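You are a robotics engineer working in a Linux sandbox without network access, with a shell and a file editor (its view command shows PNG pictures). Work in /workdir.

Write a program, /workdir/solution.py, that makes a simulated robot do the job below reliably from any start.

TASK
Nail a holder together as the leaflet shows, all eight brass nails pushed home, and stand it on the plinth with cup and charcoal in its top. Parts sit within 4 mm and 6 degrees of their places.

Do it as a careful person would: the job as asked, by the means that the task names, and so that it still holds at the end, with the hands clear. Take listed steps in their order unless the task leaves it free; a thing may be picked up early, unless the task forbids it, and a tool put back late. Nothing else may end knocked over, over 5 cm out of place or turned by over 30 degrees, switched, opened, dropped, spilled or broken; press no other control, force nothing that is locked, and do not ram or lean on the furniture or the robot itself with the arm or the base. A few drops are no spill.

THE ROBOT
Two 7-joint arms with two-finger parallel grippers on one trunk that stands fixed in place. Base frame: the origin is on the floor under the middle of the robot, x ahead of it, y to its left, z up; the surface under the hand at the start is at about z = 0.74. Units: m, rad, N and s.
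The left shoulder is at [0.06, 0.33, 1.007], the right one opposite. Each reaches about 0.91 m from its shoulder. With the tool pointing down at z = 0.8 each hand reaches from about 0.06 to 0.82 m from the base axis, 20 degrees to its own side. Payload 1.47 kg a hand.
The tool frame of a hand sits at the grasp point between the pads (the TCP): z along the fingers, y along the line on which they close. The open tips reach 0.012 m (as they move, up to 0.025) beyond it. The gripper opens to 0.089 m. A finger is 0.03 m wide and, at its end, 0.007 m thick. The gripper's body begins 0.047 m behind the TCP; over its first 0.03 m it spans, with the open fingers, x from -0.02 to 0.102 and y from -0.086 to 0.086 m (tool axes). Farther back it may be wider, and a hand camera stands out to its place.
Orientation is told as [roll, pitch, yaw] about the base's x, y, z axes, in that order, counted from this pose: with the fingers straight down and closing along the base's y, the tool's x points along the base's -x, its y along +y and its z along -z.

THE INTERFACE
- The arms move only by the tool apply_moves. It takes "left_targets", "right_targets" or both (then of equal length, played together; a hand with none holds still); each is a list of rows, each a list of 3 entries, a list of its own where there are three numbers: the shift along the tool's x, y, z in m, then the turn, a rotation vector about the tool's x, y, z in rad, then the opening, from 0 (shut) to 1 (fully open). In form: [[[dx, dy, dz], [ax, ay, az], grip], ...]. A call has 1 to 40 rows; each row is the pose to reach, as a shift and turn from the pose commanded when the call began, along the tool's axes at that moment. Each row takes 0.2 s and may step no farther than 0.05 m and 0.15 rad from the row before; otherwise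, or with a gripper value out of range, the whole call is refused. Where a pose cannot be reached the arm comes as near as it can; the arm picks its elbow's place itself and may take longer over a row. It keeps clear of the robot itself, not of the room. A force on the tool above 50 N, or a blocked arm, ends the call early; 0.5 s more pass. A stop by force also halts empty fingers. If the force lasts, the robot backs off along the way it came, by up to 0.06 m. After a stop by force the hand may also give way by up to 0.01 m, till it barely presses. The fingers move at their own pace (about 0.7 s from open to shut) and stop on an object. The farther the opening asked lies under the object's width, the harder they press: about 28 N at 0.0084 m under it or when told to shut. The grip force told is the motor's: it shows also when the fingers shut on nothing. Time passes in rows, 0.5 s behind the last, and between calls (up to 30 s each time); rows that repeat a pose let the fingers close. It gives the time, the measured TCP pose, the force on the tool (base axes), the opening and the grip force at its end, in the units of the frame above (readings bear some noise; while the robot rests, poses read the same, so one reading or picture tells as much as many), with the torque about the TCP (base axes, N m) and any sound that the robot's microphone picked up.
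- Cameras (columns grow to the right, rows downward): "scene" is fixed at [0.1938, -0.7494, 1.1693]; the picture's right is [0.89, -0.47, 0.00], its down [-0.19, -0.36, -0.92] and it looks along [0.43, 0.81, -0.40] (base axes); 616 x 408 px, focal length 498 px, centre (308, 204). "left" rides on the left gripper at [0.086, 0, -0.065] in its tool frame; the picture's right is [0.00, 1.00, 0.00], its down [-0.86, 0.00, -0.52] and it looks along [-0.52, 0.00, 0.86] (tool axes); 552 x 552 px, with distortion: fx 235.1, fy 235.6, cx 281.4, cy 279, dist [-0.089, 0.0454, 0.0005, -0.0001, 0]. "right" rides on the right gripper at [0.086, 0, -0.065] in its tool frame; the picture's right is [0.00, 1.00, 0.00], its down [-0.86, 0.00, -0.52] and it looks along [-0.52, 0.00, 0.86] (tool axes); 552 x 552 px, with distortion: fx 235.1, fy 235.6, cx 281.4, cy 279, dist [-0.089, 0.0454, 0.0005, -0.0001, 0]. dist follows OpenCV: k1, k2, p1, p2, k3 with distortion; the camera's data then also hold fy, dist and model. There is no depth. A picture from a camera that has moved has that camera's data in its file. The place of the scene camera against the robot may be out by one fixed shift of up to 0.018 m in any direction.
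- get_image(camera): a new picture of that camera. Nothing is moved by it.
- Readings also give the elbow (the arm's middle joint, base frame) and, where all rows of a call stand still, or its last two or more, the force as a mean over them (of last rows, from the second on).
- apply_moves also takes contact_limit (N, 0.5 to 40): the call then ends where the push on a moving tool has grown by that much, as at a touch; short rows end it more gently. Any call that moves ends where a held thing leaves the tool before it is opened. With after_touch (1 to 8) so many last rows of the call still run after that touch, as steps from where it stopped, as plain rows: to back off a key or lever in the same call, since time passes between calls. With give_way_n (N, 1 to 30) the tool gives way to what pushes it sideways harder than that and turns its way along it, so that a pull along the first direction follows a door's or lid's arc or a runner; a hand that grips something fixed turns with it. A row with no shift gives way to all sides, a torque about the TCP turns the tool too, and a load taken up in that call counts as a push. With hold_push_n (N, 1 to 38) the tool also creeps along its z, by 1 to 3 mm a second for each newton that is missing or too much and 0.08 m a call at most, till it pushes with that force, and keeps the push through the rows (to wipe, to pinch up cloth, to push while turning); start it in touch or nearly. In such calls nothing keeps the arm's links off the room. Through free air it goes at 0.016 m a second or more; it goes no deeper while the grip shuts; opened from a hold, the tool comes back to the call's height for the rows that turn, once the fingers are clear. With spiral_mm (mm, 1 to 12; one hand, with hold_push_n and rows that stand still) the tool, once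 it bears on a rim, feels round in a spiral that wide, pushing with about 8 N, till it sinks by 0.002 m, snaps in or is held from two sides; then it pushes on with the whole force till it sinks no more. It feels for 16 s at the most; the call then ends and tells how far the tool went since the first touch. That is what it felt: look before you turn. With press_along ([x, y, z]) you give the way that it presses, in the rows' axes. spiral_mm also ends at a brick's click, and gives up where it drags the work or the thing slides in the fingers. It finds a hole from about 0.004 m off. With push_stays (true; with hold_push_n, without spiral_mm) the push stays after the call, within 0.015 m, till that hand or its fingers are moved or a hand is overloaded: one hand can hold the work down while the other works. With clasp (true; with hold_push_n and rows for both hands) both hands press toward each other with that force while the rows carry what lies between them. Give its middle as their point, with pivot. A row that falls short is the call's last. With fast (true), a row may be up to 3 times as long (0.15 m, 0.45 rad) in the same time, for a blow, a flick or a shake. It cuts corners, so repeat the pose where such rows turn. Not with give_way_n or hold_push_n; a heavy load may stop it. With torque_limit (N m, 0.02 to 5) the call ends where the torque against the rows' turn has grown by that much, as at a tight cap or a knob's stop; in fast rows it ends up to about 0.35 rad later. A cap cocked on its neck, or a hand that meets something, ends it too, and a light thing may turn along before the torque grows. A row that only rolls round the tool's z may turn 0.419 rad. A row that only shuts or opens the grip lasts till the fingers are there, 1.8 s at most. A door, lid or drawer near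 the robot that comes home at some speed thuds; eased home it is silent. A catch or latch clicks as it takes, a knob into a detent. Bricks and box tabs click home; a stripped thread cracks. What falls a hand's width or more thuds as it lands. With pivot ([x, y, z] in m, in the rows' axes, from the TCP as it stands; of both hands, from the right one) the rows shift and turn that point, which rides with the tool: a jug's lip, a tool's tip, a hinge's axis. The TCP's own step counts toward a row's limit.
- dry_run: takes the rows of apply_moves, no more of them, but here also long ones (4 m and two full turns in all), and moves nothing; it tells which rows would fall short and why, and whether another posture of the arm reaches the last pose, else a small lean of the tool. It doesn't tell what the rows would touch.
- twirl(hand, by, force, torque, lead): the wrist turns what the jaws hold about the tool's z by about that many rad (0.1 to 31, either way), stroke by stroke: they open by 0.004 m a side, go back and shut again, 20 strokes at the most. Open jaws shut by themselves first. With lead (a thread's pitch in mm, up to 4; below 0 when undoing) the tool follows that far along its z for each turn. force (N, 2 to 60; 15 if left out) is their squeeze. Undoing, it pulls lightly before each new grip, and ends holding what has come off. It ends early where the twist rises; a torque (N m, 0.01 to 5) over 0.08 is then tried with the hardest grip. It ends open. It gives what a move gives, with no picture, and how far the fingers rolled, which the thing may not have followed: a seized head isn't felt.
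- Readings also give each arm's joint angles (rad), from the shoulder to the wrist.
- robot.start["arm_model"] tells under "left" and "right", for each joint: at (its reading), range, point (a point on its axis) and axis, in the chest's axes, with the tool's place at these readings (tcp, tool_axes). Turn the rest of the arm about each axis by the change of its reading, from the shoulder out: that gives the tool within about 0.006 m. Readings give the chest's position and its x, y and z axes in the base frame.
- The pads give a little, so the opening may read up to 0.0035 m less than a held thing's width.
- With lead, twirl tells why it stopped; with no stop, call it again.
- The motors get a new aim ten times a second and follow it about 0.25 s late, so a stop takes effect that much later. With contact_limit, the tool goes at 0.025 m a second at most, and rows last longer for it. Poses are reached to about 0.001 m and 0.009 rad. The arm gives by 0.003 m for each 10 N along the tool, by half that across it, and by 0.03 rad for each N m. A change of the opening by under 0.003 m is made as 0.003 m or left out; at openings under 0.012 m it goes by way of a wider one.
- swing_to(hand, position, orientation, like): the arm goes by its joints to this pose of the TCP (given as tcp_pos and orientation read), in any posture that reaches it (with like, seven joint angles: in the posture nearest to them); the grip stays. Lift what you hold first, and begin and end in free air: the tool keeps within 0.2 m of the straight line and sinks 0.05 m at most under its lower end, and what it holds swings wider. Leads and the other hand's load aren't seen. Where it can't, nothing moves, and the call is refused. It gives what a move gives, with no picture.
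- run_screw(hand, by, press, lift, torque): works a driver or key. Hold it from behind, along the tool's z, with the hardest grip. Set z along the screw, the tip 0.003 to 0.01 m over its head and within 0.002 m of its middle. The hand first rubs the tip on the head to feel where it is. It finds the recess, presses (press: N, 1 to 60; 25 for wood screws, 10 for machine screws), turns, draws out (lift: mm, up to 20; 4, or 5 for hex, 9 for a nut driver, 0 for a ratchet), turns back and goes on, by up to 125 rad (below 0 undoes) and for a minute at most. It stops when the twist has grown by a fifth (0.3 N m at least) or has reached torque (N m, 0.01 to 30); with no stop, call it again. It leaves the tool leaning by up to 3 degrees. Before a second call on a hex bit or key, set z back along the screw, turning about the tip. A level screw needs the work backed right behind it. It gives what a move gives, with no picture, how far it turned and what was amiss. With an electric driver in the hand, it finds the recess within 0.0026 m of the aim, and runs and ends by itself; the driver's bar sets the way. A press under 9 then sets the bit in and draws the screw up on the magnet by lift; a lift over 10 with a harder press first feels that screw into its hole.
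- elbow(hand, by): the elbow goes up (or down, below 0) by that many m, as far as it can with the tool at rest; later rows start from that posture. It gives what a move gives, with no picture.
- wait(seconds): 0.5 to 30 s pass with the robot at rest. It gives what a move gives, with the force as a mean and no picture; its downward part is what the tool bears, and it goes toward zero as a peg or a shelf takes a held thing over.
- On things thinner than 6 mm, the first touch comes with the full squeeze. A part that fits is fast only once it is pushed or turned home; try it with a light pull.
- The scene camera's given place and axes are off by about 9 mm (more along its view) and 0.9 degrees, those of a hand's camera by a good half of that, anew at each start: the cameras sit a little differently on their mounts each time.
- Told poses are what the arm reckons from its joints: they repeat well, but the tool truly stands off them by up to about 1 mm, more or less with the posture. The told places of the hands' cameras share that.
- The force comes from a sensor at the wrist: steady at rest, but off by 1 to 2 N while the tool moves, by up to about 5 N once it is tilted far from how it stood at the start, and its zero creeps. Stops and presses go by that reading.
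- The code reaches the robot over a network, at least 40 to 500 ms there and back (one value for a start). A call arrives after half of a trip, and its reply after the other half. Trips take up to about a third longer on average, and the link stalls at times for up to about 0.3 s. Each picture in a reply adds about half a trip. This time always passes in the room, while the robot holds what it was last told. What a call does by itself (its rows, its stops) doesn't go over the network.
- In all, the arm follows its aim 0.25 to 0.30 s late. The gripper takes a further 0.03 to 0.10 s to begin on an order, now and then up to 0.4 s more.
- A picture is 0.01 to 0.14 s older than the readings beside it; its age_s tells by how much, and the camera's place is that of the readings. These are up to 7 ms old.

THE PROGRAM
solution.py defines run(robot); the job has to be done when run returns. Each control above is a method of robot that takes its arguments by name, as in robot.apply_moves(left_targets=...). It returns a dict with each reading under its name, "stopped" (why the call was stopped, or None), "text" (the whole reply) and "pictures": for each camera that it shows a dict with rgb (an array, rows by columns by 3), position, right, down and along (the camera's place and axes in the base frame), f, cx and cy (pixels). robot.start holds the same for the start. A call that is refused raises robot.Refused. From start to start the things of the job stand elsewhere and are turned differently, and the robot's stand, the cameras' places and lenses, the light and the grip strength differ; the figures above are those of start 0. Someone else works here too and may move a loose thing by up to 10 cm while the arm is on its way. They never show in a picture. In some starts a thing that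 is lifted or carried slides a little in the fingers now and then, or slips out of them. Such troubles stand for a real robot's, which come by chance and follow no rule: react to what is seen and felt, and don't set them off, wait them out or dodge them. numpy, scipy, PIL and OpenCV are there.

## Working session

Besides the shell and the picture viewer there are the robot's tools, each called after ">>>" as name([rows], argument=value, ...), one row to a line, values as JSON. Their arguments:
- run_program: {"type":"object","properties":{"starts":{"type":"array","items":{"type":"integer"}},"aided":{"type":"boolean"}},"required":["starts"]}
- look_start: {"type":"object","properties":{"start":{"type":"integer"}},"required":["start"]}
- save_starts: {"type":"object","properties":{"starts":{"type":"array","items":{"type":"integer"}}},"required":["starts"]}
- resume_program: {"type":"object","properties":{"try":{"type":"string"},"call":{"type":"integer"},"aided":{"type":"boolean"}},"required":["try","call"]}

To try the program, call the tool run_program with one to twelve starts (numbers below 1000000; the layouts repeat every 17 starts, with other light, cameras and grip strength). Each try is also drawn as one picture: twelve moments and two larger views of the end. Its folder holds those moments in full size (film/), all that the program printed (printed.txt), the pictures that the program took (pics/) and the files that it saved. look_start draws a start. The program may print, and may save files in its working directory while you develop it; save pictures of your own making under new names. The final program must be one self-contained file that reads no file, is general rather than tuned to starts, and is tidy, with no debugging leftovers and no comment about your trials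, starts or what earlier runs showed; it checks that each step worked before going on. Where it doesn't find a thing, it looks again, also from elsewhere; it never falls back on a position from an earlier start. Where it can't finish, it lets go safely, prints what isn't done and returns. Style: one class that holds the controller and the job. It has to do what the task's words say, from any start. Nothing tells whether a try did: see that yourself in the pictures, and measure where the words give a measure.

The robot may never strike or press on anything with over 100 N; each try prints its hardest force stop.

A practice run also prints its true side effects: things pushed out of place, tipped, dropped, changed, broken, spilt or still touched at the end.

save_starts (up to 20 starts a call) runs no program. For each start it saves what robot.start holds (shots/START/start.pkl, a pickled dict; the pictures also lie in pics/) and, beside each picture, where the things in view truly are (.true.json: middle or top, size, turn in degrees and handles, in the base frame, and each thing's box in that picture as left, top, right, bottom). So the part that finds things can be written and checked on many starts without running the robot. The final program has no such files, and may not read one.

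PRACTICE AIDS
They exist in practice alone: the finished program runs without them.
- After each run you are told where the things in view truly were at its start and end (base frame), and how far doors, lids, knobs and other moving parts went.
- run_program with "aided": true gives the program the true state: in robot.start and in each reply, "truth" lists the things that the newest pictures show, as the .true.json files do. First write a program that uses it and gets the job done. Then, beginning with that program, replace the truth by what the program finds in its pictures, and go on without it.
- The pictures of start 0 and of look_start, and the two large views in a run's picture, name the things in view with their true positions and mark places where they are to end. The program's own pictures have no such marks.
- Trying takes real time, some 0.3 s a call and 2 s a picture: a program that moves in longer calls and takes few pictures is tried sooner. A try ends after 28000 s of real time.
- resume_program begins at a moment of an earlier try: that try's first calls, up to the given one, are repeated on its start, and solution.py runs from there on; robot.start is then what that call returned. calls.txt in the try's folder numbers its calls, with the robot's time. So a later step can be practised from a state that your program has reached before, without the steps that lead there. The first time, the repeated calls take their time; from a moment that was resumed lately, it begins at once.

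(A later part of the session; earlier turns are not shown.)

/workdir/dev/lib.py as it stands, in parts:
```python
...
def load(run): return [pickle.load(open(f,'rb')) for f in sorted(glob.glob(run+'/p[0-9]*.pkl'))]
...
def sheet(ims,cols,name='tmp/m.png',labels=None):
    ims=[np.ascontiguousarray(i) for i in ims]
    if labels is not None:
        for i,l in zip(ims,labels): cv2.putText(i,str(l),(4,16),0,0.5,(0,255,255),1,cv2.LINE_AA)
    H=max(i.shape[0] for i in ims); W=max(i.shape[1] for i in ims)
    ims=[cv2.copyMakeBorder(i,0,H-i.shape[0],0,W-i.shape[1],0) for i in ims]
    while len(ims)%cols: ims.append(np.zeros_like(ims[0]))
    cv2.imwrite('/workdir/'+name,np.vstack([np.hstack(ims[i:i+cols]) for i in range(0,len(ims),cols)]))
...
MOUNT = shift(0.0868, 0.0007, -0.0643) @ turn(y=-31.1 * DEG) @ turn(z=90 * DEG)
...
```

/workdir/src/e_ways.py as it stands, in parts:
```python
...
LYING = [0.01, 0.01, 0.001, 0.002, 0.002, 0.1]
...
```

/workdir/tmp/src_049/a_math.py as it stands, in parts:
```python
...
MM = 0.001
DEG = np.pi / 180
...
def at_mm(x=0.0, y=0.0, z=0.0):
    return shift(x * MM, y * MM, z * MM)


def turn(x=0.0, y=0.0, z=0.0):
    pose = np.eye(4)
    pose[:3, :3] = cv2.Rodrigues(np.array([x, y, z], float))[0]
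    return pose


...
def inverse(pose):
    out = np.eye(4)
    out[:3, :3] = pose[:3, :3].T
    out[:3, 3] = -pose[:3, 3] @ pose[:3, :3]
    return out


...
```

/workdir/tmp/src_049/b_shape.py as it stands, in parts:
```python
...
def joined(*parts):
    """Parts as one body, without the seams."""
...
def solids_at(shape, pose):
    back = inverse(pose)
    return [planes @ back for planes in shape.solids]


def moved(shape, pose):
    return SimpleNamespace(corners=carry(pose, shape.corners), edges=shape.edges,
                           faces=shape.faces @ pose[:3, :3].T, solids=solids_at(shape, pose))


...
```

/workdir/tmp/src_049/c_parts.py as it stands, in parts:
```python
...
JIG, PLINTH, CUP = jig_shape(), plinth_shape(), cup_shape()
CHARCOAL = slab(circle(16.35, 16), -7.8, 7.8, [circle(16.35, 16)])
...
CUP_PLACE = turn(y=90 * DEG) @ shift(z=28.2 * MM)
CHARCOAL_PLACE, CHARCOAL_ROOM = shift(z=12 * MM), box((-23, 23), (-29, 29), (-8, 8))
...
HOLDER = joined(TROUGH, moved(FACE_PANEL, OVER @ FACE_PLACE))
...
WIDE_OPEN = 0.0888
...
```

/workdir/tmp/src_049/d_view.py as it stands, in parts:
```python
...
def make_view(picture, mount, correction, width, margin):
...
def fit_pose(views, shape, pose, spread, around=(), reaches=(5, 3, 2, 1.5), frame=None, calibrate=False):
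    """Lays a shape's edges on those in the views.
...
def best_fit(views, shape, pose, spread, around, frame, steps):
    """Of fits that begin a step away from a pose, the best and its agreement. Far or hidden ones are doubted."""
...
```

```bash
cd /workdir; r=056_start281; awk '{d=$2-p; p=$2; c=substr($4,1,1); printf "%s%.1f ", (c=="g"?"\n"$1"@"int($2)" G":c), d}' runs/$r/calls.txt | sed -n 13,24p | cut -c1-140; ls runs/$r/film; cat > /tmp/v.py <<'EOF'
exec(open('dev/lib.py').read())
def pics(run):
    F=sorted(glob.glob(run+'/pics/*.png'),key=lambda f:int(os.path.basename(f).split('_')[0]))
    return F
ims=[];lab=[]
for s in (285,287):
    f=pics('runs/056_start%d'%s)[-1]
    im=cv2.imread(f); ims.append(cv2.resize(im[130:410,140:420],(500,500),interpolation=cv2.INTER_CUBIC)); lab.append('%d %s'%(s,os.path.basename(f)))
sheet(ims,2,labels=lab)
EOF
python3 /tmp/v.py
```

```text
23@31 G0.1 s3.3 
25@35 G0.1 s32.7 
27@68 G0.2 a1.6 a3.1 a1.1 a2.3 a1.4 s2.1 s1.8 a0.9 
36@82 G0.1 a2.1 a5.9 a0.9 a1.1 a2.8 a1.5 
43@97 G0.1 s4.0 
45@101 G0.1 a1.8 a3.1 a1.3 a2.3 s0.8 w1.7 a1.5 s1.6 
54@115 G0.1 s1.3 
56@116 G0.1 s3.5 
58@120 G0.2 s1.9 
60@122 G0.1 s2.5 
62@125 G0.1 s17.7 
64@142 G0.2 s2.3 
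00_0s.png
01_28s.png
02_80s.png
03_117s.png
04_161s.png
05_232s.png
06_293s.png
07_399s.png
08_542s.png
09_718s.png
10_911s.png
11_1077s.png
```

View /workdir/tmp/m.png

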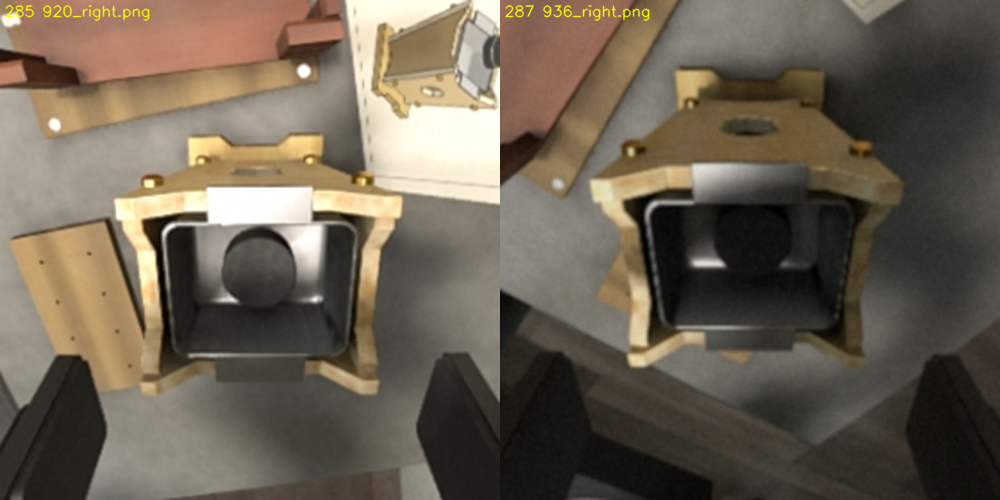

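View /workdir/runs/056_start281/film.png

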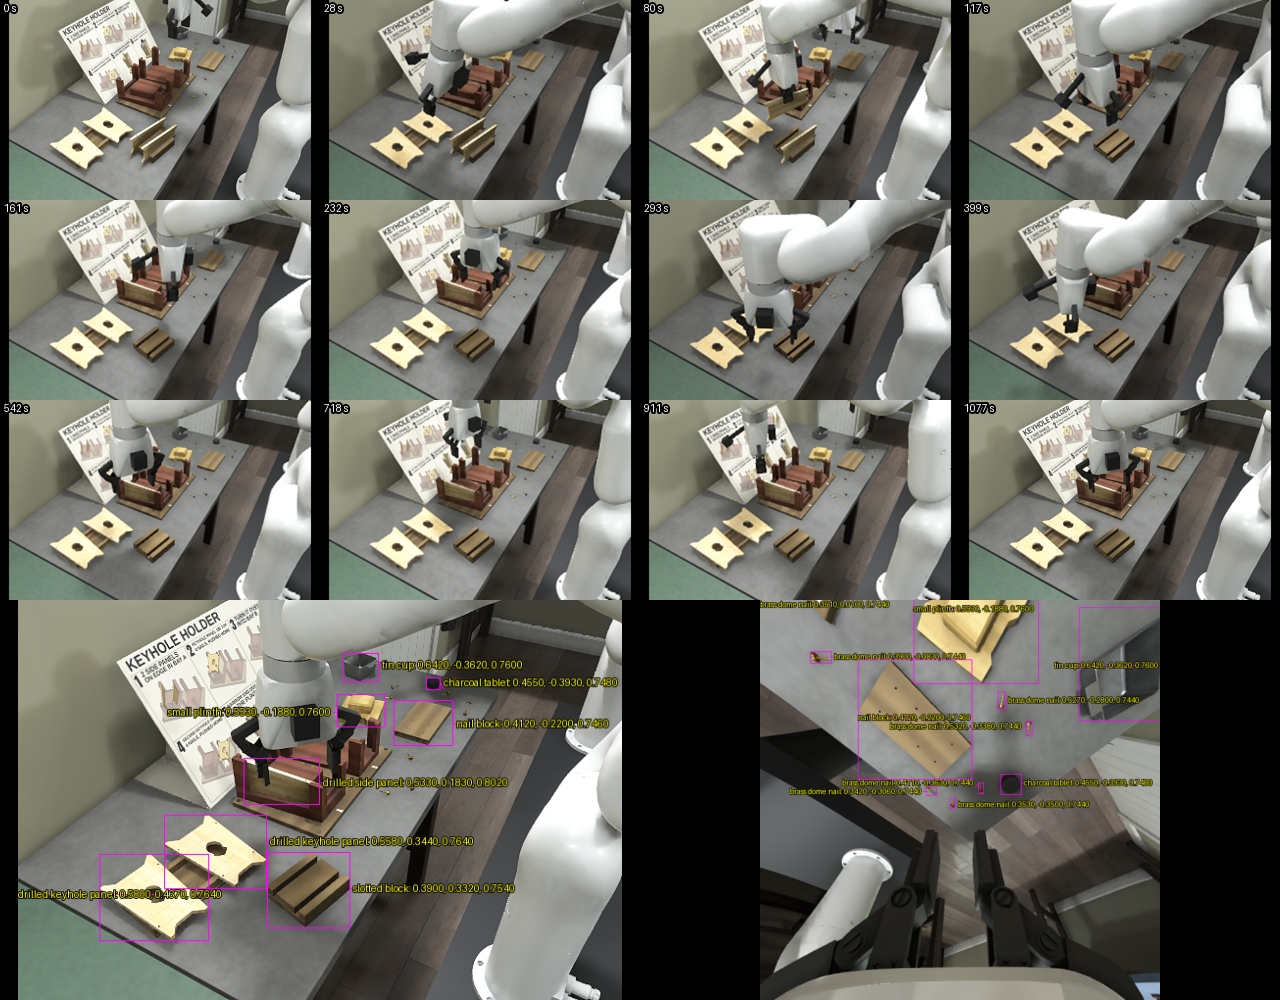

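```bash
cd /workdir; cat > tmp/end056.py <<'EOF'
import numpy as np
D={278:((435,-163),(472,-172),(400,-155),(429,-195),(443,-132),(436,-164),-103,(436,-165),[(469,-205,885),(398,-182,785),(462,-197,785),(388,-186,885)]),
280:((579,-49),(595,-83),(562,-16),(549,-63),(607,-36),(579,-50),-155,(580,-51),[(540,-31,785),(569,-91,785),(567,-101,885),(531,-26,885)]),
285:((615,-2),(621,30),(610,-33),(621,30),(610,-33),(616,-2),-100,(np.nan,np.nan),[(662,23,885),(653,18,785),(587,30,785),(580,38,885),(578,-22,785),(644,-34,785),(568,-26,885)]),
287:((647,-163),(669,-194),(623,-134),(620,-184),(671,-145),(647,-165),37,(np.nan,np.nan),[(645,-207,785),(605,-154,785),(595,-151,885),(645,-217,885)]),
335:((742,-65),(751,-100),(731,-29),(710,-73),(772,-56),(741,-63),16,(741,-63),[(698,-33,885),(721,-113,885),(707,-40,785),(725,-104,785)]),
308:((564,-68),(600,-63),(527,-75),(569,-101),(558,-37),(564,-69),100,(565,-69),[(529,-108,885),(601,-89,785),(610,-94,885)]),
290:((607,-75),(568,-76),(644,-75),(606,-44),(606,-108),(606,-76),90,(607,-77),[(573,-49,785),(563,-43,885),(573,-102,785),(640,-102,785)]),
295:((435,-163),(472,-171),(399,-155),(428,-194),(442,-132),(437,-163),-102,(437,-164),[(469,-204,885),(388,-186,885)]),
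298:((553,-188),(590,-180),(517,-196),(561,-219),(547,-157),(552,-188),-78,(553,-188),[(527,-221,785),(592,-207,785),(601,-211,885),(520,-229,885)]),
310:((305,37),(312,74),(301,0),(338,33),(274,41),(306,38),-8,(305,38),[(333,-9,885),(345,75,885),(337,66,785),(328,0,785)]),
305:((571,-371),(607,-379),(534,-365),(565,-404),(577,-341),(571,-373),79,(571,-373),[(605,-412,885),(533,-392,785),(524,-397,885),(598,-405,785)])}
EOF
tail -4 tmp/end049.py >> tmp/end056.py; python3 tmp/end056.py
cat > /tmp/v2.py <<'EOF'
exec(open('dev/lib.py').read())
import json
for s in (285,287,278,280,310,290):
    f=sorted(glob.glob('runs/056_start%d/pics/*.png'%s),key=lambda f:int(os.path.basename(f).split('_')[0]))[-1]
    p=json.load(open(f[:-4]+'.json')); p['rgb']=cv2.imread(f)[:,:,::-1].copy()
    if s==285: print([k for k in p])
    v=make_view(p,MOUNT,np.eye(4),WIDE_OPEN,8*MM); v.hand='right'; v.partner=[]
    x,y,yaw={285:(616,-2,-100),287:(647,-165,38),278:(436,-164,-103),280:(579,-50,-155),310:(306,38,-7),290:(606,-76,91)}[s]
    c0=at_mm(x,y,864)@turn(z=yaw*DEG); rng=np.random.default_rng(0)
    H,a0=best_fit([v],joined(HOLDER,moved(CUP,CUP_PLACE)),c0@inverse(CUP_PLACE),[0.01,0.01,0.01,0.02,0.02,0.05],[],None,rng.normal(0,0.4,(25,6)))
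    c,a1,_=fit_pose([v],CUP,H@CUP_PLACE,LYING,solids_at(HOLDER,H))
    k,a2=best_fit([v],CHARCOAL,c@CHARCOAL_PLACE,LYING,solids_at(HOLDER,H)+solids_at(CUP,c),None,rng.normal(0,0.4,(25,6)))
    print(s,np.round([a0,a1,a2],2),((inverse(c)@k)[:3,3]/MM).round(1))
EOF
python3 /tmp/v2.py; for f in runs/0[34]*_start{254,237,220}/log.txt; do [ -f $f ] && { echo $f; grep -E "TROUBLE|aside|fetch nail 4" $f | cut -c1-120; }; done
```

```text
278 holder-plinth 1.1 | cup-holder 0.5 | coal-cup 1.0 | coal-holder 1.5 | nail depth [29.9, 29.7, 29.9, 29.6]
280 holder-plinth 0.9 | cup-holder 0.9 | coal-cup 1.4 | coal-holder 2.3 | nail depth [29.9, 29.0, 28.9, 29.8]
285 holder-plinth 0.7 | cup-holder 0.7 | coal-cup nan | coal-holder nan | nail depth [29.1, 28.8, 29.2, 29.6, 29.8, 30.2, 29.3]
287 holder-plinth 1.8 | cup-holder 1.5 | coal-cup nan | coal-holder nan | nail depth [29.4, 29.5, 29.5, 29.2]
335 holder-plinth 1.1 | cup-holder 1.5 | coal-cup 0.0 | coal-holder 1.5 | nail depth [29.6, 29.5, 29.0, 29.4]
308 holder-plinth 1.1 | cup-holder 0.5 | coal-cup 1.0 | coal-holder 1.5 | nail depth [29.3, 29.3, 29.6]
290 holder-plinth 1.2 | cup-holder 0.2 | coal-cup 1.4 | coal-holder 1.6 | nail depth [29.8, 29.6, 29.4, 29.3]
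295 holder-plinth 0.2 | cup-holder 1.8 | coal-cup 1.0 | coal-holder 2.0 | nail depth [30.0, 29.2]
298 holder-plinth 0.8 | cup-holder 1.8 | coal-cup 1.0 | coal-holder 0.8 | nail depth [29.8, 29.6, 29.2, 30.0]
310 holder-plinth 1.2 | cup-holder 1.0 | coal-cup 1.0 | coal-holder 1.6 | nail depth [29.8, 30.0, 29.5, 29.8]
305 holder-plinth 1.3 | cup-holder 0.8 | coal-cup 0.0 | coal-holder 0.8 | nail depth [29.4, 29.7, 30.1, 30.0]
['position', 'right', 'down', 'along', 'f', 'cx', 'cy', 'fy', 'dist', 'model', 'age_s', 'rgb']
285 [0.75 0.75 0.81] [-0.3 -0.1 12.8]
287 [0.64 0.68 0.69] [ 0.4 -1.2 12.2]
278 [0.71 0.75 0.73] [ 0.6 -0.2 12.8]
280 [0.68 0.73 0.85] [-1.1  1.1 12.7]
310 [0.73 0.81 0.75] [-1.3  0.2 11.7]
290 [0.73 0.68 0.83] [-0.8 -1.1 12.5]
runs/043_start254/log.txt
#86 181s aside nail 4 right 4.3069 114
#90 219s   . pic 24 r take<set_aside
runs/038_start237/log.txt
#79 166s aside nail 5 right 3.4463 114
#83 202s   . pic 22 r take<set_aside
#490 1001s fetch nail 4 right 0.0 g14 left 0.0 g0
```

```bash
cd /workdir && cmp solution.py tmp/final_049.py && echo same && python3 -m py_compile solution.py && echo compiles && wc -l solution.py && grep -nE "open\(|pickle|truth|imwrite|\.save\(" solution.py | head
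```

```text
same
compiles
2428 solution.py
```

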